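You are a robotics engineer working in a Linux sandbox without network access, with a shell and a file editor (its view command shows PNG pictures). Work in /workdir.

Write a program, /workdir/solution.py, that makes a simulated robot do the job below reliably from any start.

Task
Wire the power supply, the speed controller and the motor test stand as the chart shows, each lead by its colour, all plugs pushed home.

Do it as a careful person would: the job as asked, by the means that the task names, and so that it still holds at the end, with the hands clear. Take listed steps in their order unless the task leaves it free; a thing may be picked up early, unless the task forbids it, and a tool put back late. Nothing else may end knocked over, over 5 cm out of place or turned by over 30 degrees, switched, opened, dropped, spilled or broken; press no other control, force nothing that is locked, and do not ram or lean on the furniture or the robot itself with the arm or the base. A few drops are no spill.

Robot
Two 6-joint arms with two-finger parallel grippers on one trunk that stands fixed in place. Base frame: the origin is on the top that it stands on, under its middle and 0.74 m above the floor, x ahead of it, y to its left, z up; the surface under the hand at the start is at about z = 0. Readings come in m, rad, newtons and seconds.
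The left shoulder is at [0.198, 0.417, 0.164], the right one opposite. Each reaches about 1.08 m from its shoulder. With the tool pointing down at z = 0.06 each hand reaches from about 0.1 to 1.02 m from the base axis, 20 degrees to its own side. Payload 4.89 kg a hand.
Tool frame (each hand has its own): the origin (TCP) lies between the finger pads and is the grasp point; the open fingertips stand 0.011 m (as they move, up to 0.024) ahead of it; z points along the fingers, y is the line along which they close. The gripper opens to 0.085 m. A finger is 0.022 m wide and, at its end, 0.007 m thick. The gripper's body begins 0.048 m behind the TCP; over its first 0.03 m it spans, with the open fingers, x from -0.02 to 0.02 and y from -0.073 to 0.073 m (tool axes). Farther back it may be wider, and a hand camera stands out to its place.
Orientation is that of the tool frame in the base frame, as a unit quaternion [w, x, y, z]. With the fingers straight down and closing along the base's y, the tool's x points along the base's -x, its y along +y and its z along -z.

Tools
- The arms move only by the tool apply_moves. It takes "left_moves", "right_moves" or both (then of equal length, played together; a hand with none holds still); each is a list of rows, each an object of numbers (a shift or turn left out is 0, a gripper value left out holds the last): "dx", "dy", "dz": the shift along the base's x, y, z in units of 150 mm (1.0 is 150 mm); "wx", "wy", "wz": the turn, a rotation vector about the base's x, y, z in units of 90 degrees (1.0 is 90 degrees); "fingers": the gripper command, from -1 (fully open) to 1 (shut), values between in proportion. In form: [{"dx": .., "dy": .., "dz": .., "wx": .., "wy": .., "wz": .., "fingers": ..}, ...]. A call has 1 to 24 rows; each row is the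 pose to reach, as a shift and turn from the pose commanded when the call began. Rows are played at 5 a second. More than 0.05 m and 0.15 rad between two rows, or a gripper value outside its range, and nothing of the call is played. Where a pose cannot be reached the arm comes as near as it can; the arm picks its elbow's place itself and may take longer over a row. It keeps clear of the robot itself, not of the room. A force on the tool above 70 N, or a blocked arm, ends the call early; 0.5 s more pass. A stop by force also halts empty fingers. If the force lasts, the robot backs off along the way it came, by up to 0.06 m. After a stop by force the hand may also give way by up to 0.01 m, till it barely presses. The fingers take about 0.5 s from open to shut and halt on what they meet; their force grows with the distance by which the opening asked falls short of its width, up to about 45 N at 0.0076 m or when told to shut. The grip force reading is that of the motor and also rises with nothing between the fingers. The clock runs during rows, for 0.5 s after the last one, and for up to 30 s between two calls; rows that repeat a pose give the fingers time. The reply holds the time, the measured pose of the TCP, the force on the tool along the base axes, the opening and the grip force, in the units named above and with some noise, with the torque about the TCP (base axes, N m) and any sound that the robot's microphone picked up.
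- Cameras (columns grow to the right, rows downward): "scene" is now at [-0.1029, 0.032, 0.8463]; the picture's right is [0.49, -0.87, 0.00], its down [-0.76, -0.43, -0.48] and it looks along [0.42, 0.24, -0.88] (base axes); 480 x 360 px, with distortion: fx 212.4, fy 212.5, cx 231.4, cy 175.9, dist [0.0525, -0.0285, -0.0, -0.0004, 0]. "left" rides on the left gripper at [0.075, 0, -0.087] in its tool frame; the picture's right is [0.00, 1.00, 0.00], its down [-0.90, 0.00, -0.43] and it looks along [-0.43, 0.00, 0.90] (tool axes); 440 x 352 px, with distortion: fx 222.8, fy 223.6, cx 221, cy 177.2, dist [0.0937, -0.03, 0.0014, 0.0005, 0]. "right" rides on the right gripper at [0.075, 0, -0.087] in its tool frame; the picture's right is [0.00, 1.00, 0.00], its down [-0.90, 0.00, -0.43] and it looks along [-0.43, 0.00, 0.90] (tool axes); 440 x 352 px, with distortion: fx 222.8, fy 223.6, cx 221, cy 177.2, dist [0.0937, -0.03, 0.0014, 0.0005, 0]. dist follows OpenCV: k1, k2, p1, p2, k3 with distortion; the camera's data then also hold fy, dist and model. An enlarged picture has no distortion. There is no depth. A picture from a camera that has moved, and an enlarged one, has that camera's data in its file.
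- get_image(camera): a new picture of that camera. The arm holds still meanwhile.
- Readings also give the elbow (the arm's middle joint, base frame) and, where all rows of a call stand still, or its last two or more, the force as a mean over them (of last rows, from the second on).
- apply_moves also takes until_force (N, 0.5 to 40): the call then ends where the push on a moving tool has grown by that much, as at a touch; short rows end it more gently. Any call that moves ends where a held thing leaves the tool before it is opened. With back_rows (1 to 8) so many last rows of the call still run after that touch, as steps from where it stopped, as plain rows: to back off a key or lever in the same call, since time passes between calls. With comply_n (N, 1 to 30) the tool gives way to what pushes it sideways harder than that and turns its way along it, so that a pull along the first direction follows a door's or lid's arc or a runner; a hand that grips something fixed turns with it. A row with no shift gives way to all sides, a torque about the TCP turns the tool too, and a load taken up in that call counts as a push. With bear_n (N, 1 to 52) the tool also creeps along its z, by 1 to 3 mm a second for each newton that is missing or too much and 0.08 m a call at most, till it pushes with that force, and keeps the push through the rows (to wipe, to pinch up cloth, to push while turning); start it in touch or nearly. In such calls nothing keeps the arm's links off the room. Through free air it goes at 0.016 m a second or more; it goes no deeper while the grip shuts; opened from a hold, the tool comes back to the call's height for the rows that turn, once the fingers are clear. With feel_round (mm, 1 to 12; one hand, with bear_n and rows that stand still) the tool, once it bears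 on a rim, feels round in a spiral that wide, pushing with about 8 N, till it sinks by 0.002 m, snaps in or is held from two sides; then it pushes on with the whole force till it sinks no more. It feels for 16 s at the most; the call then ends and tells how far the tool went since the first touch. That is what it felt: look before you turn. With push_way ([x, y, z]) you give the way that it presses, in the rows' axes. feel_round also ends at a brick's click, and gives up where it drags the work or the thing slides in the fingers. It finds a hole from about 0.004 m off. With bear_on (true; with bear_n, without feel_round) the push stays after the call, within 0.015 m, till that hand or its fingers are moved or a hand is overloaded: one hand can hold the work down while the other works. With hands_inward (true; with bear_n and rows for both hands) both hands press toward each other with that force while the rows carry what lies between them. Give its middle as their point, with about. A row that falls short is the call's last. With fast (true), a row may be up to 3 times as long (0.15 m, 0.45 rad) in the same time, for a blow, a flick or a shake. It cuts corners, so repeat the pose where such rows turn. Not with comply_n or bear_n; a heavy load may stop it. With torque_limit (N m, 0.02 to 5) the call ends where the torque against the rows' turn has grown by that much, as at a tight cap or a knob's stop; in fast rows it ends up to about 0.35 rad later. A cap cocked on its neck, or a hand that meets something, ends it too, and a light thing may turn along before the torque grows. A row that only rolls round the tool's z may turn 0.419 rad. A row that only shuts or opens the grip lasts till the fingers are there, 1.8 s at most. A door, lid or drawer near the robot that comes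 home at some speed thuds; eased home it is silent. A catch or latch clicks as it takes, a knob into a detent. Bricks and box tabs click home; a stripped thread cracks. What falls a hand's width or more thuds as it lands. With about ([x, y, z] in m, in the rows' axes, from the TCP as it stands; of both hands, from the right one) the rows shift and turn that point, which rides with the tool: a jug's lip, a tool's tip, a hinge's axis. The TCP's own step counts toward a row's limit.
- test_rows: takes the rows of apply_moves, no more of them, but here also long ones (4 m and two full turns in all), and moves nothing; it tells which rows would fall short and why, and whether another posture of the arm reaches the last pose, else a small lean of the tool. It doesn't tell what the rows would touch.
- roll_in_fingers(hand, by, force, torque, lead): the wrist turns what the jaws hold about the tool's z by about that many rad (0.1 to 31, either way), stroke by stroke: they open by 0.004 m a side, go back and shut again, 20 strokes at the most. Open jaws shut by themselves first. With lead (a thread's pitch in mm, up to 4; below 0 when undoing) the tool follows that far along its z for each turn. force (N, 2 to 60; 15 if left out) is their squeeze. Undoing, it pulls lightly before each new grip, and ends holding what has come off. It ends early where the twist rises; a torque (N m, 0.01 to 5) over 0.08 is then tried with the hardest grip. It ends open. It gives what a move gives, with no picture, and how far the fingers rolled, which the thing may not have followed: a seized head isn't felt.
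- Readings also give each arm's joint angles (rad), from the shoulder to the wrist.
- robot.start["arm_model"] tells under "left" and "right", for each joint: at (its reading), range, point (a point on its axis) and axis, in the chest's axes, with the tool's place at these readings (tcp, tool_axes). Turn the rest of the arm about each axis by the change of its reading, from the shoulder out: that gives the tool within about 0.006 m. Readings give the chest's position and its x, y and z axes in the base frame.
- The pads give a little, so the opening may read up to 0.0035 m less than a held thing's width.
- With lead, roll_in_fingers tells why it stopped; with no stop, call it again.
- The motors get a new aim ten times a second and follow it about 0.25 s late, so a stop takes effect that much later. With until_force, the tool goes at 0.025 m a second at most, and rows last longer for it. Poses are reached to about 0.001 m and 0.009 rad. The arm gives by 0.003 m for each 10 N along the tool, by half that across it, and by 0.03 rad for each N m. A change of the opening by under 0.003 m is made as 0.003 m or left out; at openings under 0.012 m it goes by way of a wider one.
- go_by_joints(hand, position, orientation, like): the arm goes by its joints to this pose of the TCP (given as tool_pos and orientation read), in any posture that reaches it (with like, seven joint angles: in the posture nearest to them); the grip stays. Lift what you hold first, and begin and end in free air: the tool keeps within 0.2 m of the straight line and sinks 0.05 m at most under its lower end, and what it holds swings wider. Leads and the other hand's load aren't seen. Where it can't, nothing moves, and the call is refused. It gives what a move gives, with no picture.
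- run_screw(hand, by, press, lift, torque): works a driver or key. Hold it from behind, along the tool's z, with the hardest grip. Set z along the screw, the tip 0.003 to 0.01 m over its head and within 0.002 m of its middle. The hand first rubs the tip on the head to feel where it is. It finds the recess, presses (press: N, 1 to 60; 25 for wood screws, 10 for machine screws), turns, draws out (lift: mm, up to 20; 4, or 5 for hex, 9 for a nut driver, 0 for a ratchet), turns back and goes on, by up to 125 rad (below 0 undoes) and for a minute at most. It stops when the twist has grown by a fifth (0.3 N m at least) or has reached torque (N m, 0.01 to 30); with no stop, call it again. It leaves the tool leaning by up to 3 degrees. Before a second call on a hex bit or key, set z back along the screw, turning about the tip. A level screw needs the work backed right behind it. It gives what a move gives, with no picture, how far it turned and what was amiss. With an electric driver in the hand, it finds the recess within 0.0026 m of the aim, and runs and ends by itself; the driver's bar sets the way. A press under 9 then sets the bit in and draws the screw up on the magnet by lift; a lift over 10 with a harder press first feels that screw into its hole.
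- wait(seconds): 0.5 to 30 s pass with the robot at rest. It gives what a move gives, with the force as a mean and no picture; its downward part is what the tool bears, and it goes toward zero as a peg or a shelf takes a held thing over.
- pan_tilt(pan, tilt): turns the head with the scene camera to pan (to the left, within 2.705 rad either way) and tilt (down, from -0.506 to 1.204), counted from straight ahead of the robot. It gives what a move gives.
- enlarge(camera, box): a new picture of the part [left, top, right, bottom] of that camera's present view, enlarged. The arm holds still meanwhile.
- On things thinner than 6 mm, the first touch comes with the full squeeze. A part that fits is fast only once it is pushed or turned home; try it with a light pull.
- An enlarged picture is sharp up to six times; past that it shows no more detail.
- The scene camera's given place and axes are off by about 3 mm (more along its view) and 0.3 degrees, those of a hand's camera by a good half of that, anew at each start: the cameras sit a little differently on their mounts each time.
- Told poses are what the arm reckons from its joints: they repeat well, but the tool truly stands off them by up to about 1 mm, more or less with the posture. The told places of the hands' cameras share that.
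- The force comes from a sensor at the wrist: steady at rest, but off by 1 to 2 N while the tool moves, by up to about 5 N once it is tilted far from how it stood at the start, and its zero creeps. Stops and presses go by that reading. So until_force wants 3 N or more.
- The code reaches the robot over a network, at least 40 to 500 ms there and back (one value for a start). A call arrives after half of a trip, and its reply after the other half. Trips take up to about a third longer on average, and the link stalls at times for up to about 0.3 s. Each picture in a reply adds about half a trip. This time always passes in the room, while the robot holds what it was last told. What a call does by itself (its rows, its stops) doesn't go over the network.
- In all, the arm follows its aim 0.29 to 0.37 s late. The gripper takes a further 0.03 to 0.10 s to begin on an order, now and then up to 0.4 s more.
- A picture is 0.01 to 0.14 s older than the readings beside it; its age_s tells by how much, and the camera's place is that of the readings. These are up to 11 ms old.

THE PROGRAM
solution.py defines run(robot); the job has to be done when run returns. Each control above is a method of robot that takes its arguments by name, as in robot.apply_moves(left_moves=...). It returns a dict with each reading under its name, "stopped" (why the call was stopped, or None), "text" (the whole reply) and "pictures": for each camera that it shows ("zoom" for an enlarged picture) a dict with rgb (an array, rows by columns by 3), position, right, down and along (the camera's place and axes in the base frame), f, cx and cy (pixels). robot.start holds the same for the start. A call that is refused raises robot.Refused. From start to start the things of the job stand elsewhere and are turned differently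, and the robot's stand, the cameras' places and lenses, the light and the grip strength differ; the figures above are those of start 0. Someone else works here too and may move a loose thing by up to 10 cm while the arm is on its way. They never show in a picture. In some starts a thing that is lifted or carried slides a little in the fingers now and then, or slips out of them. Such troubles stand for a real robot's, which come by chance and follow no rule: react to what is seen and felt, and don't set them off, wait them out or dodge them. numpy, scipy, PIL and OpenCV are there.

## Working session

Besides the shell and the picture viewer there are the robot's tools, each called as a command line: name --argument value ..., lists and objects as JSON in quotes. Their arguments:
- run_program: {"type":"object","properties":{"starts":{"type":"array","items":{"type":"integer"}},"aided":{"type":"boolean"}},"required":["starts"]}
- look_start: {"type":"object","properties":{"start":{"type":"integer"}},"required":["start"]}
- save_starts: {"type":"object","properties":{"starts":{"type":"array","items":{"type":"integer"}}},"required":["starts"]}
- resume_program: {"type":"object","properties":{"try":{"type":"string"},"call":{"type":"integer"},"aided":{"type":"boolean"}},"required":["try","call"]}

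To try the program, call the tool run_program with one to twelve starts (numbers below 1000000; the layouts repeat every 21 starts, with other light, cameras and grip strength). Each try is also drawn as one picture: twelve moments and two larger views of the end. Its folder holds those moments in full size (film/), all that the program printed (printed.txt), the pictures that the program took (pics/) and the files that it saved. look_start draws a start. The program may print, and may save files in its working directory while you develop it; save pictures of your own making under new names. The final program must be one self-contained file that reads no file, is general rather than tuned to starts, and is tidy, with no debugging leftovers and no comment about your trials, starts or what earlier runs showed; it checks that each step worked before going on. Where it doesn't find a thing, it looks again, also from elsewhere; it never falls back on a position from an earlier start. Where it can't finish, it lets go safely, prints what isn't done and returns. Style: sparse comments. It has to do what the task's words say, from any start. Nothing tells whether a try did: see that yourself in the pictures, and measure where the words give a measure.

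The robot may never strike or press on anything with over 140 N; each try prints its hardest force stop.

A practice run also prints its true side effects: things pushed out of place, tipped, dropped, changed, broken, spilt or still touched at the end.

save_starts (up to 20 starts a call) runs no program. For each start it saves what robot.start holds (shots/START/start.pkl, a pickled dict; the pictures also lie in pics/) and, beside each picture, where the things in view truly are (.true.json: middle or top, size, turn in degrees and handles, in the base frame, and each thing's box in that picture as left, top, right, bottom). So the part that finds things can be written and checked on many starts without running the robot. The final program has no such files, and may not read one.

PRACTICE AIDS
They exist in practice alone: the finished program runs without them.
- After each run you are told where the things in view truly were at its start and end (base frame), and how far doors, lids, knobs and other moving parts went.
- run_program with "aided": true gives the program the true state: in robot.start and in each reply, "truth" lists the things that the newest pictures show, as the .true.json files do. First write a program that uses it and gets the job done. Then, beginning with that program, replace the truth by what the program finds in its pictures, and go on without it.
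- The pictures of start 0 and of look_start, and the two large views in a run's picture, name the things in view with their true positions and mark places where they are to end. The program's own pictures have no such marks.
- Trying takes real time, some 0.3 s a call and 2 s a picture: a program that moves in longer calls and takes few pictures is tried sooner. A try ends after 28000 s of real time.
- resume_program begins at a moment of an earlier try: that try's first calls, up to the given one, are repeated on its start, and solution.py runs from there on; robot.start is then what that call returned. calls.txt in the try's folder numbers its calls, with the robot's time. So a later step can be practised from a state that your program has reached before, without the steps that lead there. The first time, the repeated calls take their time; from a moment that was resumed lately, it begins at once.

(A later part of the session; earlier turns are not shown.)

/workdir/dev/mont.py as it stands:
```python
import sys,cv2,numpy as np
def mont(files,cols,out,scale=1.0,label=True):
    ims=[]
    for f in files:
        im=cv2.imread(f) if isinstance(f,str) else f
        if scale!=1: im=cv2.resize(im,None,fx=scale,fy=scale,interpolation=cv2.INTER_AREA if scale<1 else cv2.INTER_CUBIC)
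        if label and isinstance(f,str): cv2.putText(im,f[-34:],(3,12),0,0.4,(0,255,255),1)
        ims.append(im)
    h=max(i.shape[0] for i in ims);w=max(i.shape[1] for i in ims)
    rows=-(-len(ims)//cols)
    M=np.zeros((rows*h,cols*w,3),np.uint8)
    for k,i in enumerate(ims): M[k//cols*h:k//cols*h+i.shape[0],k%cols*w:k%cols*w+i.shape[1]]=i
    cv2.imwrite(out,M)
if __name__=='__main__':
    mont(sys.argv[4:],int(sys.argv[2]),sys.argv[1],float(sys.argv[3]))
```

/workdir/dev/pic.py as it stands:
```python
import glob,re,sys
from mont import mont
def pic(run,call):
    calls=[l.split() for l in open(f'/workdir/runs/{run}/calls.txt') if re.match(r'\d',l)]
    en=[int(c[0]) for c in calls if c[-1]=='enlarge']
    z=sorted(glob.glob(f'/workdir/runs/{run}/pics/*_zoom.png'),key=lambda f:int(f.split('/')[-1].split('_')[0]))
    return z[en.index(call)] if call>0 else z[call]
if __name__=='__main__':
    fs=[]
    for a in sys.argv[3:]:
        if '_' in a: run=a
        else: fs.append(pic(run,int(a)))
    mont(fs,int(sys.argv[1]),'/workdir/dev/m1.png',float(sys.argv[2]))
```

run_program --starts '[147,148,151,152,153,155,156,158,159,162,164,182]' --aided false

```text
start 147: the program ran to its end; ended at 1039 s after 341 calls; force stops 0; side effects: none; picture: runs/052_start147/film.png
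truly, at the start (base frame, m): red test lead middle [0.369, 0.22, 0.005]; red banana plug middle [0.25, 0.292, 0.009], turned 25.0 degrees; red banana plug middle [0.386, 0.062, 0.006], turned -14.0 degrees; black test lead middle [0.33, 0.615, 0.003]; black banana plug middle [0.334, 0.789, 0.006], turned 0.0 degrees; black banana plug middle [0.326, 0.441, 0.006], turned 1.0 degrees; yellow test lead middle [0.299, 0.137, 0.003]; yellow banana plug middle [0.299, 0.311, 0.006], turned 1.0 degrees; yellow banana plug middle [0.299, -0.037, 0.006], turned 179.0 degrees; blue test lead middle [0.375, 0.374, 0.003]; blue banana plug middle [0.375, 0.548, 0.006], turned -1.0 degrees; blue banana plug middle [0.405, 0.208, 0.006], turned -153.0 degrees; white test lead middle [0.401, 0.516, 0.003]; white banana plug middle [0.387, 0.689, 0.006], turned 7.0 degrees; white banana plug middle [0.415, 0.342, 0.006], turned 153.0 degrees; wiring chart middle [0.567, 0.489, 0.133], turned -91.0 degrees
truly, at the end (base frame, m): yellow test lead middle [0.222, 0.296, 0.091]; yellow banana plug middle [0.225, 0.165, 0.046], turned -174.0 degrees; blue test lead middle [0.235, 0.274, 0.083]; blue banana plug middle [0.225, 0.21, 0.046], turned 67.0 degrees; blue banana plug middle [0.225, 0.385, 0.046], turned 119.0 degrees; white test lead middle [0.212, 0.241, 0.09]; white banana plug middle [0.225, 0.12, 0.046], turned -67.0 degrees; white banana plug middle [0.225, 0.34, 0.046], turned -14.0 degrees; wiring chart middle [0.567, 0.489, 0.133], turned -91.0 degrees
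Trying again: no room to take the red plug

start 148: the program ran to its end; ended at 1066 s after 391 calls; force stops 0; side effects: none; picture: runs/052_start148/film.png
truly, at the start (base frame, m): red test lead middle [0.412, 0.046, 0.003]; red banana plug middle [0.432, 0.218, 0.006], turned -6.0 degrees; red banana plug middle [0.391, -0.127, 0.006], turned -4.0 degrees; black test lead middle [0.311, 0.558, 0.003]; black banana plug middle [0.317, 0.732, 0.006], turned 0.0 degrees; black banana plug middle [0.307, 0.384, 0.006], turned 1.0 degrees; yellow test lead middle [0.333, 0.13, 0.003]; yellow banana plug middle [0.329, 0.304, 0.006], turned 2.0 degrees; yellow banana plug middle [0.337, -0.044, 0.006], turned 177.0 degrees; blue test lead middle [0.398, 0.249, 0.003]; blue banana plug middle [0.393, 0.423, 0.006], turned 3.0 degrees; blue banana plug middle [0.404, 0.076, 0.006], turned 4.0 degrees; white test lead middle [0.361, 0.545, 0.003]; white banana plug middle [0.361, 0.719, 0.006], turned 2.0 degrees; white banana plug middle [0.363, 0.371, 0.006], turned 3.0 degrees; retract box middle [0.255, 0.905, 0.016], turned -90.0 degrees
truly, at the end (base frame, m): red test lead middle [0.242, 0.516, 0.116]; red banana plug middle [0.225, 0.63, 0.07], turned 123.0 degrees; black test lead middle [0.245, 0.477, 0.085]; black banana plug middle [0.225, 0.395, 0.046], turned 11.0 degrees; yellow test lead middle [0.222, 0.204, 0.085]; yellow banana plug middle [0.225, 0.065, 0.046], turned -156.0 degrees; yellow banana plug middle [0.225, 0.33, 0.046], turned 140.0 degrees; blue test lead middle [0.186, 0.184, 0.07]; blue banana plug middle [0.225, 0.285, 0.046], turned -40.0 degrees; blue banana plug middle [0.225, 0.11, 0.046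], turned 6.0 degrees; white test lead middle [0.2, 0.138, 0.086]; white banana plug middle [0.225, 0.02, 0.046], turned -79.0 degrees; white banana plug middle [0.225, 0.24, 0.046], turned 12.0 degrees; wiring chart middle [0.596, 0.27, 0.133], turned -89.0 degrees
Trying again: the red plug has slipped
Trying again: the black plug is not where it should be
Trying again: the yellow plug is not where it should be

start 151: the program ran to its end; ended at 1014 s after 347 calls; force stops 0; side effects: none; picture: runs/052_start151/film.png
truly, at the start (base frame, m): red test lead middle [0.415, 0.159, 0.003]; red banana plug middle [0.415, 0.332, 0.006], turned 1.0 degrees; red banana plug middle [0.414, -0.015, 0.006], turned 120.0 degrees; black test lead middle [0.377, 0.62, 0.003]; black banana plug middle [0.428, 0.786, 0.006], turned -15.0 degrees; yellow test lead middle [0.324, 0.158, 0.003]; yellow banana plug middle [0.331, 0.332, 0.006], turned -1.0 degrees; yellow banana plug middle [0.317, -0.016, 0.006], turned 173.0 degrees; blue test lead middle [0.396, 0.364, 0.003]; blue banana plug middle [0.382, 0.536, 0.006], turned 11.0 degrees; blue banana plug middle [0.406, 0.191, 0.006], turned 82.0 degrees; white test lead middle [0.376, 0.619, 0.003]; white banana plug middle [0.385, 0.792, 0.006], turned -2.0 degrees; retract box middle [0.255, 1.005, 0.016], turned -90.0 degrees; receiver box middle [0.205, 1.12, 0.012], turned -90.0 degrees; spinner box middle [0.115, 1.12, 0.021], turned -90.0 degrees
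truly, at the end (base frame, m): red test lead middle [0.214, 0.627, 0.098]; red banana plug middle [0.225, 0.73, 0.07], turned 14.0 degrees; red banana plug middle [0.225, 0.54, 0.046], turned 0.0 degrees; yellow test lead middle [0.228, 0.306, 0.081]; yellow banana plug middle [0.225, 0.165, 0.046], turned 38.0 degrees; blue test lead middle [0.228, 0.28, 0.099]; blue banana plug middle [0.225, 0.21, 0.046], turned 11.0 degrees; white test lead middle [0.227, 0.241, 0.098]; white banana plug middle [0.225, 0.12, 0.046], turned -120.0 degrees; wiring chart middle [0.55, 0.339, 0.133], turned -95.0 degrees

start 152: the program ran to its end; ended at 932 s after 332 calls; force stops 0; side effects: none; picture: runs/052_start152/film.png
truly, at the start (base frame, m): red test lead middle [0.377, 0.148, 0.003]; red banana plug middle [0.374, 0.321, 0.006], turned 2.0 degrees; red banana plug middle [0.38, -0.026, 0.006], turned 4.0 degrees; black test lead middle [0.287, 0.639, 0.003]; black banana plug middle [0.273, 0.813, 0.006], turned 6.0 degrees; black banana plug middle [0.301, 0.466, 0.006], turned 7.0 degrees; yellow test lead middle [0.324, 0.197, 0.003]; yellow banana plug middle [0.311, 0.37, 0.006], turned 5.0 degrees; yellow banana plug middle [0.337, 0.023, 0.006], turned 180.0 degrees; blue test lead middle [0.399, 0.372, 0.003]; blue banana plug middle [0.399, 0.547, 0.006], turned 2.0 degrees; blue banana plug middle [0.4, 0.199, 0.006], turned 2.0 degrees; white test lead middle [0.405, 0.595, 0.003]; white banana plug middle [0.437, 0.766, 0.006], turned -9.0 degrees; white banana plug middle [0.374, 0.424, 0.006], turned -8.0 degrees; retract box middle [0.255, 1.005, 0.016], turned -90.0 degrees
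truly, at the end (base frame, m): red test lead middle [0.192, 0.644, 0.087]; red banana plug middle [0.225, 0.54, 0.046], turned 46.0 degrees; red banana plug middle [0.225, 0.73, 0.07], turned 6.0 degrees; black test lead middle [0.183, 0.589, 0.089]; black banana plug middle [0.225, 0.495, 0.046], turned 100.0 degrees; black banana plug middle [0.225, 0.68, 0.07], turned 11.0 degrees; yellow test lead middle [0.226, 0.306, 0.086]; yellow banana plug middle [0.225, 0.43, 0.046], turned 180.0 degrees; yellow banana plug middle [0.225, 0.165, 0.046], turned 46.0 degrees; blue test lead middle [0.209, 0.314, 0.071]; blue banana plug middle [0.225, 0.21, 0.046], turned -170.0 degrees; blue banana plug middle [0.225, 0.385, 0.046], turned 137.0 degrees; white test lead middle [0.217, 0.242, 0.079]; white banana plug middle [0.225, 0.12, 0.046], turned -45.0 degrees; wiring chart middle [0.572, 0.304, 0.133], turned -103.0 degrees
Trying again: the arm was held up

start 153: the program ran to its end; ended at 935 s after 316 calls; force stops 0; side effects: none; picture: runs/052_start153/film.png
truly, at the start (base frame, m): red test lead middle [0.394, 0.181, 0.003]; red banana plug middle [0.363, 0.352, 0.006], turned 11.0 degrees; red banana plug middle [0.423, 0.01, 0.006], turned 13.0 degrees; black test lead middle [0.312, 0.649, 0.003]; black banana plug middle [0.32, 0.823, 0.006], turned -1.0 degrees; black banana plug middle [0.305, 0.475, 0.006], turned 0.0 degrees; yellow test lead middle [0.314, 0.191, 0.003]; yellow banana plug middle [0.321, 0.365, 0.006], turned -1.0 degrees; yellow banana plug middle [0.306, 0.017, 0.006], turned 173.0 degrees; blue test lead middle [0.399, 0.433, 0.003]; blue banana plug middle [0.399, 0.608, 0.006], turned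 1.0 degrees; blue banana plug middle [0.405, 0.26, 0.006], turned 4.0 degrees; white test lead middle [0.4, 0.645, 0.003]; white banana plug middle [0.43, 0.817, 0.006], turned -8.0 degrees; white banana plug middle [0.372, 0.474, 0.006], turned -7.0 degrees; wiring chart middle [0.579, 0.31, 0.133], turned -77.0 degrees
truly, at the end (base frame, m): red test lead middle [0.193, 0.645, 0.087]; red banana plug middle [0.225, 0.54, 0.046], turned 28.0 degrees; red banana plug middle [0.225, 0.73, 0.07], turned 1.0 degrees; black test lead middle [0.194, 0.601, 0.086]; black banana plug middle [0.225, 0.68, 0.07], turned 175.0 degrees; black banana plug middle [0.225, 0.495, 0.046], turned 171.0 degrees; yellow test lead middle [0.227, 0.298, 0.091]; yellow banana plug middle [0.225, 0.165, 0.046], turned 179.0 degrees; yellow banana plug middle [0.225, 0.43, 0.046], turned -66.0 degrees; blue test lead middle [0.225, 0.277, 0.077]; blue banana plug middle [0.225, 0.385, 0.046], turned 171.0 degrees; blue banana plug middle [0.225, 0.21, 0.046], turned 7.0 degrees; white test lead middle [0.214, 0.249, 0.086]; white banana plug middle [0.225, 0.12, 0.046], turned -133.0 degrees; wiring chart middle [0.579, 0.31, 0.133], turned -77.0 degrees

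start 155: the program ran to its end; ended at 780 s after 284 calls; force stops 0; side effects: none; picture: runs/052_start155/film.png
truly, at the start (base frame, m): red test lead middle [0.405, -0.195, 0.003]; red banana plug middle [0.431, -0.023, 0.006], turned -7.0 degrees; red banana plug middle [0.378, -0.367, 0.006], turned -6.0 degrees; black test lead middle [0.298, 0.26, 0.003]; black banana plug middle [0.296, 0.434, 0.006], turned 2.0 degrees; black banana plug middle [0.3, 0.087, 0.006], turned 3.0 degrees; yellow test lead middle [0.333, -0.21, 0.003]; yellow banana plug middle [0.37, -0.04, 0.006], turned -11.0 degrees; blue test lead middle [0.408, 0.044, 0.003]; blue banana plug middle [0.412, 0.218, 0.006], turned 1.0 degrees; blue banana plug middle [0.405, -0.13, 0.006], turned 1.0 degrees; white test lead middle [0.332, 0.157, 0.003]; white banana plug middle [0.357, 0.329, 0.006], turned -7.0 degrees; white banana plug middle [0.307, -0.015, 0.006], turned -6.0 degrees; wiring chart middle [0.603, 0.123, 0.133], turned -85.0 degrees
truly, at the end (base frame, m): red test lead middle [0.213, 0.232, 0.08]; red banana plug middle [0.225, 0.33, 0.07], turned 16.0 degrees; red banana plug middle [0.225, 0.14, 0.046], turned 0.0 degrees; black test lead middle [0.185, 0.175, 0.08]; black banana plug middle [0.225, 0.28, 0.07], turned -125.0 degrees; black banana plug middle [0.225, 0.095, 0.046], turned 8.0 degrees; yellow test lead middle [0.216, -0.105, 0.091]; yellow banana plug middle [0.225, -0.235, 0.046], turned -176.0 degrees; yellow banana plug middle [0.225, 0.03, 0.046], turned 99.0 degrees; blue test lead middle [0.203, -0.087, 0.097]; blue banana plug middle [0.225, -0.19, 0.046], turned -118.0 degrees; blue banana plug middle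 [0.225, -0.015, 0.046], turned 2.0 degrees; white test lead middle [0.21, -0.16, 0.094]; white banana plug middle [0.225, -0.06, 0.046], turned -174.0 degrees; white banana plug middle [0.225, -0.28, 0.046], turned 74.0 degrees; wiring chart middle [0.603, 0.123, 0.133], turned -85.0 degrees

start 156: the program ran to its end; ended at 962 s after 305 calls; force stops 0; side effects: none; picture: runs/052_start156/film.png
truly, at the start (base frame, m): red test lead middle [0.438, 0.158, 0.003]; red banana plug middle [0.46, 0.331, 0.006], turned -6.0 degrees; red banana plug middle [0.415, -0.015, 0.006], turned -4.0 degrees; black test lead middle [0.427, 0.455, 0.003]; black banana plug middle [0.428, 0.629, 0.006], turned 1.0 degrees; black banana plug middle [0.427, 0.281, 0.006], turned 2.0 degrees; yellow test lead middle [0.361, 0.051, 0.003]; yellow banana plug middle [0.331, 0.223, 0.006], turned 11.0 degrees; yellow banana plug middle [0.39, -0.12, 0.006], turned -175.0 degrees; blue test lead middle [0.405, 0.299, 0.003]; blue banana plug middle [0.394, 0.473, 0.006], turned 5.0 degrees; blue banana plug middle [0.409, 0.124, 0.006], turned 170.0 degrees; white test lead middle [0.375, 0.542, 0.003]; white banana plug middle [0.359, 0.715, 0.006], turned 7.0 degrees; white banana plug middle [0.391, 0.369, 0.006], turned 8.0 degrees; wiring chart middle [0.609, 0.353, 0.133], turned -84.0 degrees
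truly, at the end (base frame, m): red test lead middle [0.214, 0.53, 0.081]; red banana plug middle [0.225, 0.44, 0.046], turned -172.0 degrees; red banana plug middle [0.225, 0.63, 0.07], turned -152.0 degrees; black test lead middle [0.247, 0.469, 0.098]; black banana plug middle [0.225, 0.58, 0.07], turned 175.0 degrees; black banana plug middle [0.225, 0.395, 0.046], turned 11.0 degrees; yellow test lead middle [0.228, 0.206, 0.083]; yellow banana plug middle [0.225, 0.065, 0.046], turned -133.0 degrees; yellow banana plug middle [0.225, 0.33, 0.046], turned -1.0 degrees; blue test lead middle [0.183, 0.185, 0.074]; blue banana plug middle [0.225, 0.285, 0.046], turned -51.0 degrees; blue banana plug middle [0.225, 0.11, 0.046], turned 8.0 degrees; white test lead middle [0.214, 0.142, 0.091]; white banana plug middle [0.225, 0.02, 0.046], turned -71.0 degrees; white banana plug middle [0.225, 0.24, 0.046], turned 10.0 degrees; wiring chart middle [0.609, 0.353, 0.133], turned -84.0 degrees

start 158: the program ran to its end; ended at 1100 s after 396 calls; force stops 0; side effects: none; picture: runs/052_start158/film.png
truly, at the start (base frame, m): red test lead middle [0.328, -0.085, 0.003]; red banana plug middle [0.353, 0.087, 0.006], turned -7.0 degrees; red banana plug middle [0.303, -0.258, 0.006], turned -5.0 degrees; black test lead middle [0.281, 0.493, 0.003]; black banana plug middle [0.322, 0.324, 0.006], turned 16.0 degrees; yellow test lead middle [0.333, 0.073, 0.003]; yellow banana plug middle [0.33, 0.247, 0.006], turned 1.0 degrees; yellow banana plug middle [0.334, -0.101, 0.006], turned 179.0 degrees; blue test lead middle [0.391, 0.209, 0.003]; blue banana plug middle [0.395, 0.383, 0.006], turned 0.0 degrees; blue banana plug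 middle [0.387, 0.035, 0.006], turned 1.0 degrees; white test lead middle [0.381, 0.409, 0.003]; white banana plug middle [0.377, 0.583, 0.006], turned 3.0 degrees; white banana plug middle [0.385, 0.236, 0.006], turned 4.0 degrees; wiring chart middle [0.543, 0.276, 0.133], turned -88.0 degrees
truly, at the end (base frame, m): red test lead middle [0.221, 0.429, 0.086]; black test lead middle [0.247, 0.369, 0.099]; black banana plug middle [0.225, 0.295, 0.046], turned 39.0 degrees; yellow test lead middle [0.215, 0.093, 0.092]; yellow banana plug middle [0.225, -0.035, 0.046], turned -173.0 degrees; yellow banana plug middle [0.225, 0.23, 0.046], turned 142.0 degrees; blue test lead middle [0.183, 0.082, 0.081]; blue banana plug middle [0.225, 0.185, 0.046], turned -100.0 degrees; blue banana plug middle [0.225, 0.01, 0.046], turned 3.0 degrees; white test lead middle [0.213, 0.043, 0.095]; white banana plug middle [0.225, -0.08, 0.046], turned -121.0 degrees; white banana plug middle [0.225, 0.14, 0.046], turned 3.0 degrees; wiring chart middle [0.543, 0.276, 0.133], turned -88.0 degrees
Trying again: the arm was held up
Trying again: no room to take the yellow plug

start 159: the program ran to its end; ended at 934 s after 326 calls; force stops 0; side effects: none; picture: runs/052_start159/film.png
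truly, at the start (base frame, m): red test lead middle [0.491, -0.002, 0.003]; red banana plug middle [0.464, 0.17, 0.006], turned 10.0 degrees; red banana plug middle [0.518, -0.174, 0.006], turned 12.0 degrees; black test lead middle [0.307, 0.366, 0.003]; black banana plug middle [0.318, 0.193, 0.006], turned 6.0 degrees; yellow test lead middle [0.366, -0.123, 0.003]; yellow banana plug middle [0.326, 0.046, 0.006], turned 14.0 degrees; yellow banana plug middle [0.405, -0.293, 0.006], turned -171.0 degrees; blue test lead middle [0.401, 0.231, 0.003]; blue banana plug middle [0.4, 0.405, 0.006], turned 2.0 degrees; blue banana plug middle [0.402, 0.057, 0.006], turned 2.0 degrees; white test lead middle [0.377, 0.367, 0.003]; white banana plug middle [0.394, 0.541, 0.006], turned -4.0 degrees; white banana plug middle [0.361, 0.194, 0.006], turned -3.0 degrees; wiring chart middle [0.598, 0.161, 0.133], turned -87.0 degrees
truly, at the end (base frame, m): red test lead middle [0.214, 0.333, 0.079]; red banana plug middle [0.225, 0.43, 0.07], turned 43.0 degrees; red banana plug middle [0.225, 0.24, 0.046], turned 12.0 degrees; black test lead middle [0.227, 0.271, 0.093]; black banana plug middle [0.225, 0.38, 0.07], turned 81.0 degrees; black banana plug middle [0.225, 0.195, 0.046], turned 9.0 degrees; yellow test lead middle [0.215, -0.005, 0.091]; yellow banana plug middle [0.225, 0.13, 0.046], turned -116.0 degrees; yellow banana plug middle [0.225, -0.135, 0.046], turned -5.0 degrees; blue test lead middle [0.187, -0.019, 0.071]; blue banana plug middle [0.225, 0.085, 0.046], turned -67.0 degrees; blue banana plug middle [0.225, -0.09, 0.046], turned -2.0 degrees; white test lead middle [0.203, -0.063, 0.092]; white banana plug middle [0.225, -0.18, 0.046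], turned -102.0 degrees; white banana plug middle [0.225, 0.04, 0.046], turned 6.0 degrees; wiring chart middle [0.598, 0.161, 0.133], turned -87.0 degrees

start 162: the program ran to its end; ended at 853 s after 291 calls; force stops 0; side effects: none; picture: runs/052_start162/film.png
truly, at the start (base frame, m): red test lead middle [0.394, 0.055, 0.003]; red banana plug middle [0.356, 0.225, 0.006], turned 14.0 degrees; red banana plug middle [0.432, -0.115, 0.006], turned 16.0 degrees; black test lead middle [0.316, 0.581, 0.003]; black banana plug middle [0.328, 0.755, 0.006], turned -3.0 degrees; black banana plug middle [0.303, 0.407, 0.006], turned -2.0 degrees; yellow test lead middle [0.316, 0.128, 0.003]; yellow banana plug middle [0.312, 0.302, 0.006], turned 2.0 degrees; yellow banana plug middle [0.32, -0.046, 0.006], turned 177.0 degrees; blue test lead middle [0.405, 0.263, 0.003]; blue banana plug middle [0.406, 0.437, 0.006], turned 1.0 degrees; blue banana plug middle [0.404, 0.089, 0.006], turned 2.0 degrees; white test lead middle [0.387, 0.497, 0.003]; white banana plug middle [0.389, 0.671, 0.006], turned 1.0 degrees; white banana plug middle [0.386, 0.323, 0.006], turned 2.0 degrees; wiring chart middle [0.548, 0.291, 0.133], turned -85.0 degrees
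truly, at the end (base frame, m): red test lead middle [0.214, 0.523, 0.107]; red banana plug middle [0.225, 0.63, 0.07], turned 72.0 degrees; red banana plug middle [0.225, 0.44, 0.046], turned 3.0 degrees; black test lead middle [0.224, 0.467, 0.104]; black banana plug middle [0.225, 0.395, 0.046], turned 3.0 degrees; yellow test lead middle [0.228, 0.206, 0.083]; yellow banana plug middle [0.225, 0.33, 0.046], turned 176.0 degrees; yellow banana plug middle [0.225, 0.065, 0.046], turned 31.0 degrees; blue test lead middle [0.184, 0.183, 0.095]; blue banana plug middle [0.225, 0.11, 0.046], turned -179.0 degrees; blue banana plug middle [0.225, 0.285, 0.046], turned 84.0 degrees; white test lead middle [0.206, 0.14, 0.098]; white banana plug middle [0.225, 0.02, 0.046], turned -104.0 degrees; white banana plug middle [0.225, 0.24, 0.046], turned 15.0 degrees; wiring chart middle [0.548, 0.291, 0.133], turned -85.0 degrees

start 164: the program ran to its end; ended at 1172 s after 405 calls; force stops 0; side effects: none; picture: runs/052_start164/film.png
truly, at the start (base frame, m): red test lead middle [0.369, 0.012, 0.003]; red banana plug middle [0.354, 0.185, 0.006], turned 6.0 degrees; red banana plug middle [0.384, -0.162, 0.006], turned 8.0 degrees; black test lead middle [0.306, 0.474, 0.003]; black banana plug middle [0.298, 0.648, 0.006], turned 4.0 degrees; black banana plug middle [0.315, 0.3, 0.006], turned 5.0 degrees; yellow test lead middle [0.302, 0.059, 0.003]; yellow banana plug middle [0.298, 0.233, 0.006], turned 2.0 degrees; yellow banana plug middle [0.305, -0.115, 0.006], turned 177.0 degrees; blue test lead middle [0.392, 0.335, 0.003]; blue banana plug middle [0.397, 0.509, 0.006], turned 0.0 degrees; blue banana plug middle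 [0.388, 0.161, 0.006], turned 3.0 degrees; white test lead middle [0.383, 0.466, 0.004]; white banana plug middle [0.361, 0.639, 0.006], turned 119.0 degrees; white banana plug middle [0.433, 0.303, 0.006], turned -2.0 degrees; retract box middle [0.255, 0.855, 0.016], turned -90.0 degrees
truly, at the end (base frame, m): red test lead middle [0.218, 0.477, 0.087]; black test lead middle [0.22, 0.428, 0.093]; black banana plug middle [0.225, 0.53, 0.07], turned 26.0 degrees; yellow test lead middle [0.217, 0.142, 0.092]; yellow banana plug middle [0.225, 0.015, 0.046], turned 169.0 degrees; yellow banana plug middle [0.225, 0.28, 0.046], turned 166.0 degrees; blue test lead middle [0.182, 0.133, 0.081]; blue banana plug middle [0.225, 0.235, 0.046], turned -110.0 degrees; blue banana plug middle [0.225, 0.06, 0.046], turned 3.0 degrees; white test lead middle [0.205, 0.089, 0.094]; white banana plug middle [0.225, -0.03, 0.046], turned -103.0 degrees; white banana plug middle [0.225, 0.19, 0.046], turned 7.0 degrees; wiring chart middle [0.57, 0.288, 0.133], turned -79.0 degrees
Trying again: the arm was held up
Trying again: the fingers do not hold the black lead alone
Trying again: the arm was held up
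Trying again: the arm was held up
Trying again: the arm was held up

start 182: the program ran to its end; ended at 1116 s after 372 calls; force stops 0; side effects: none; picture: runs/052_start182/film.png
truly, at the start (base frame, m): red test lead middle [0.358, 0.18, 0.003]; red banana plug middle [0.365, 0.354, 0.006], turned -1.0 degrees; red banana plug middle [0.35, 0.006, 0.006], turned 1.0 degrees; black test lead middle [0.305, 0.676, 0.003]; black banana plug middle [0.283, 0.848, 0.006], turned 9.0 degrees; black banana plug middle [0.327, 0.503, 0.006], turned 10.0 degrees; yellow test lead middle [0.308, 0.18, 0.003]; yellow banana plug middle [0.313, 0.354, 0.006], turned -1.0 degrees; yellow banana plug middle [0.301, 0.006, 0.006], turned 174.0 degrees; blue test lead middle [0.415, 0.456, 0.003]; blue banana plug middle [0.442, 0.628, 0.006], turned -7.0 degrees; blue banana plug middle [0.388, 0.285, 0.006], turned -7.0 degrees; white test lead middle [0.381, 0.609, 0.003]; white banana plug middle [0.396, 0.782, 0.006], turned -3.0 degrees; white banana plug middle [0.367, 0.435, 0.006], turned -3.0 degrees; retract box middle [0.255, 1.005, 0.016], turned -90.0 degrees
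truly, at the end (base frame, m): yellow test lead middle [0.232, 0.296, 0.085]; yellow banana plug middle [0.225, 0.165, 0.046], turned 177.0 degrees; blue test lead middle [0.226, 0.273, 0.08]; blue banana plug middle [0.225, 0.385, 0.046], turned -173.0 degrees; blue banana plug middle [0.225, 0.21, 0.046], turned 6.0 degrees; white test lead middle [0.228, 0.241, 0.093]; white banana plug middle [0.225, 0.12, 0.046], turned -124.0 degrees; white banana plug middle [0.225, 0.34, 0.046], turned -15.0 degrees; wiring chart middle [0.547, 0.298, 0.133], turned -89.0 degrees
```

```bash
cd /workdir; cmp dev/final_v12.py solution.py && echo same; cd dev; python3 pic.py 6 .62 $(for s in 147 148 151 152 153 155; do echo 052_start$s -3 -2 -1; done); cp m1.png m2.png; python3 pic.py 6 .62 $(for s in 156 158 159 162 164 182; do echo 052_start$s -3 -2 -1; done); ls -la m1.png m2.png
```

```text
same
-rw-r--r-- 1 agent agent 1435067 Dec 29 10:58 m1.png
-rw-r--r-- 1 agent agent 1432433 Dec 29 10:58 m2.png
```

View /workdir/dev/m2.png

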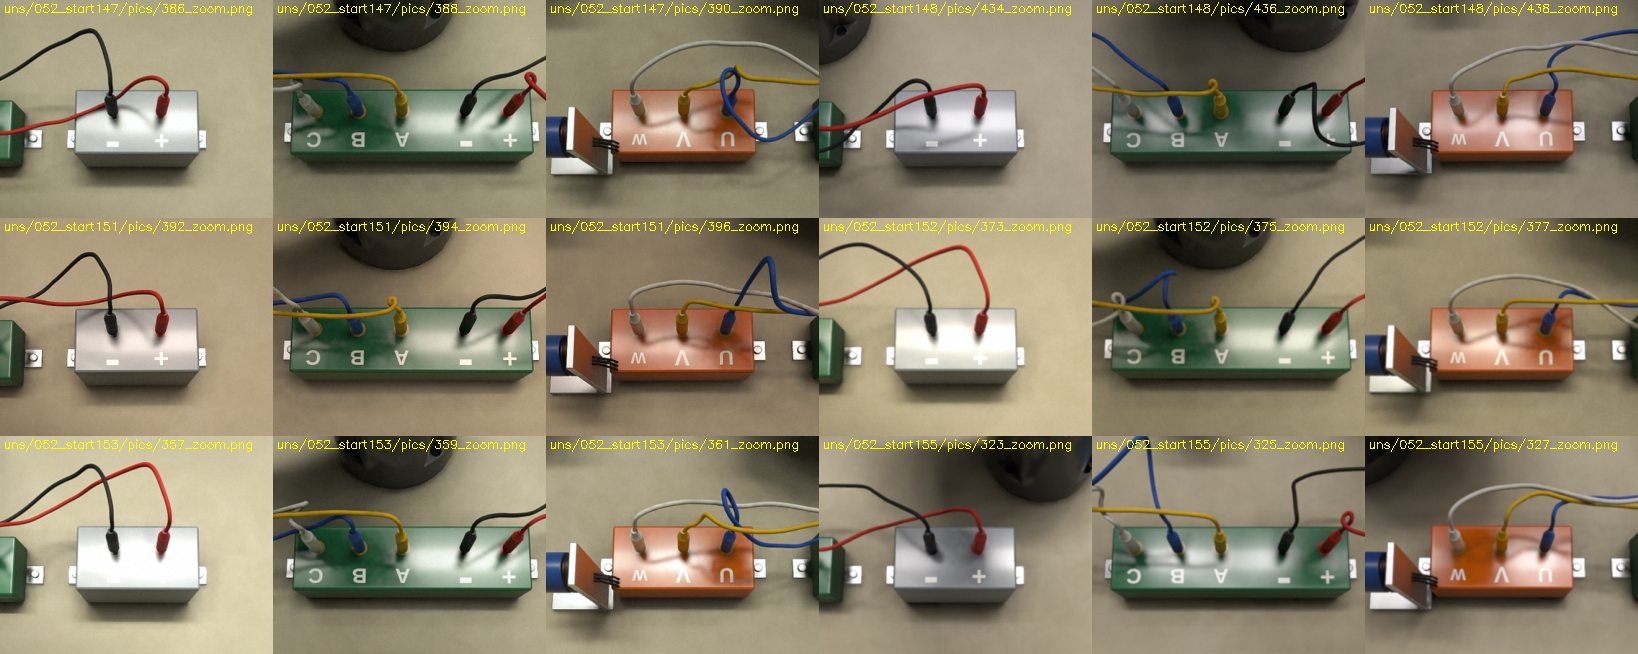

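View /workdir/dev/m1.png

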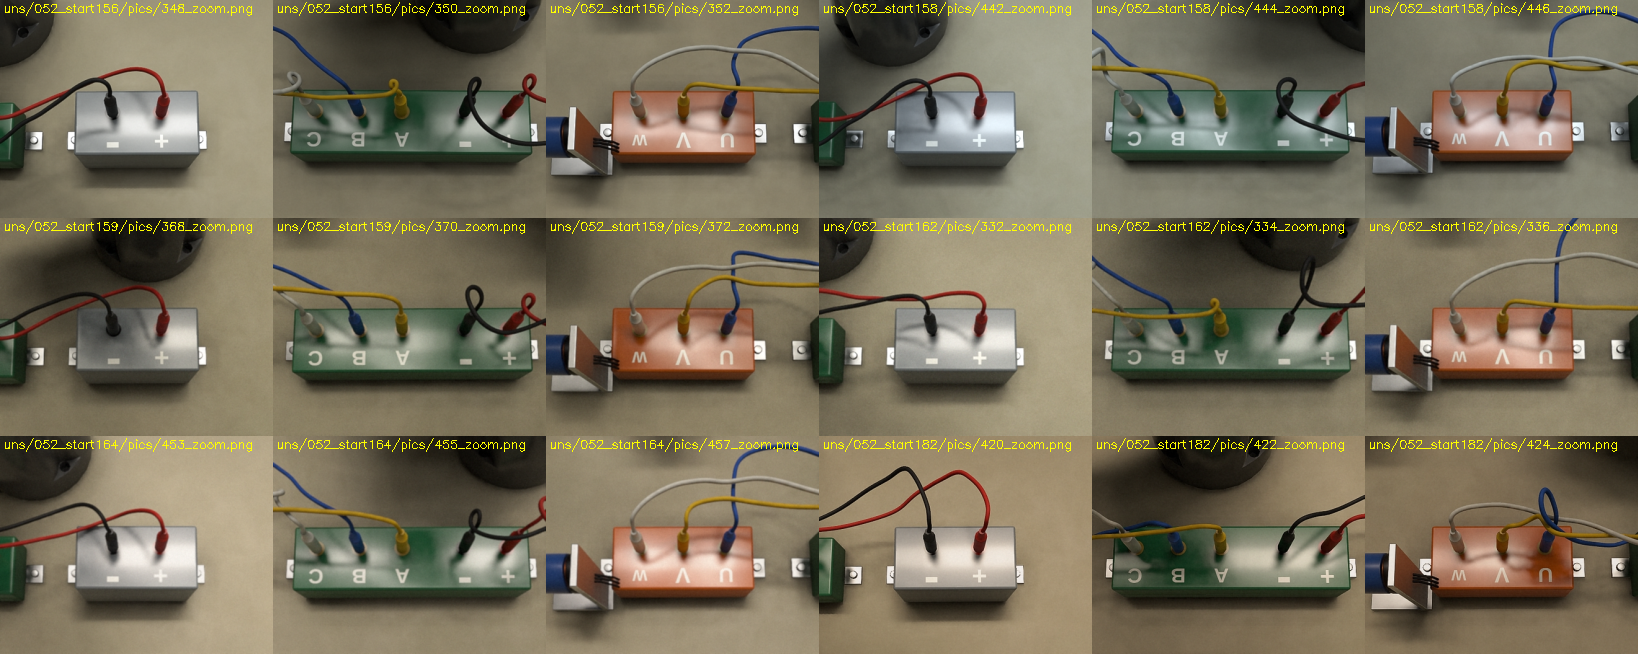

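```bash
cd /workdir; d=$(ls -d runs/052_start* 2>/dev/null || find / -maxdepth 4 -type d -name '052_start*' 2>/dev/null); for x in $d; do echo "== $x"; cat $x/printed.txt | head -30; done; ls $(echo $d | cut -d' ' -f1)
```

```text
== runs/052_start147
Trying again: no room to take the red plug
== runs/052_start148
Trying again: the red plug has slipped
Trying again: the black plug is not where it should be
Trying again: the yellow plug is not where it should be
== runs/052_start151
== runs/052_start152
Trying again: the arm was held up
== runs/052_start153
== runs/052_start155
== runs/052_start156
== runs/052_start158
Trying again: the arm was held up
Trying again: no room to take the yellow plug
== runs/052_start159
== runs/052_start162
== runs/052_start164
Trying again: the arm was held up
Trying again: the fingers do not hold the black lead alone
Trying again: the arm was held up
Trying again: the arm was held up
Trying again: the arm was held up
== runs/052_start182
calls.txt
film
film.png
pics
printed.txt
solution.py
```

```bash
cd /workdir; wc -l solution.py; python3 -m py_compile solution.py && echo compiles; grep -nE "^(import|from) " solution.py; echo ---; grep -nE "open\(|pickle|imwrite|imread|\.save\(|truth|np\.load|os\." solution.py; echo ---; grep -n "#" solution.py; echo ---; grep -n "print(" solution.py
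```

```text
1392 solution.py
compiles
7:from collections import namedtuple
8:from contextlib import suppress
9:from functools import cache
10:from itertools import chain, islice, product
12:import cv2
13:import numpy as np
14:from scipy.optimize import linear_sum_assignment
15:from scipy.spatial.transform import Rotation
---
590:    def open(self, opening):
1030:            hand.open(opening)
1149:        hand.open(PINCH)
1160:            hand.open(PINCH)
1194:        hand.open(max(hand.opening, NARROW))
---
22:# The bench set's build, from the middle of the controller's line of sockets.
33:# Log colour against white paper: lightness, red over green, green over blue.
78:# ---------------------------------------------------------------- seeing
364:# ---------------------------------------------------------------- moving
630:# ---------------------------------------------------------------- the job
644:# For each attempt at a socket, the ways in which the pin sweeps cords off it.
681:    # ---- finding things
791:    # ---- planning
905:            # Brought round from the far side, the cord takes a twist that keeps its slack from falling back.
909:                # With the free plug right behind the hand, the cord would lie across the socket.
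963:            # Coming from behind, the pin would pull the other lead's cord onto the socket.
1018:    # ---- handling
1067:            # The cord turns the plug part of the way back.
1128:                # On the rim, the height of the touch tells how far along the line of sight the tip really is.
---
1369:                print('Trying again:', trouble)
1387:        print('Stopped:', trouble)
1390:        print('Not done: the %s lead is not plugged in at both ends.' % colour)
1392:        print('Not done: the plug in %s may not be home.' % SOCKETS[socket])
```

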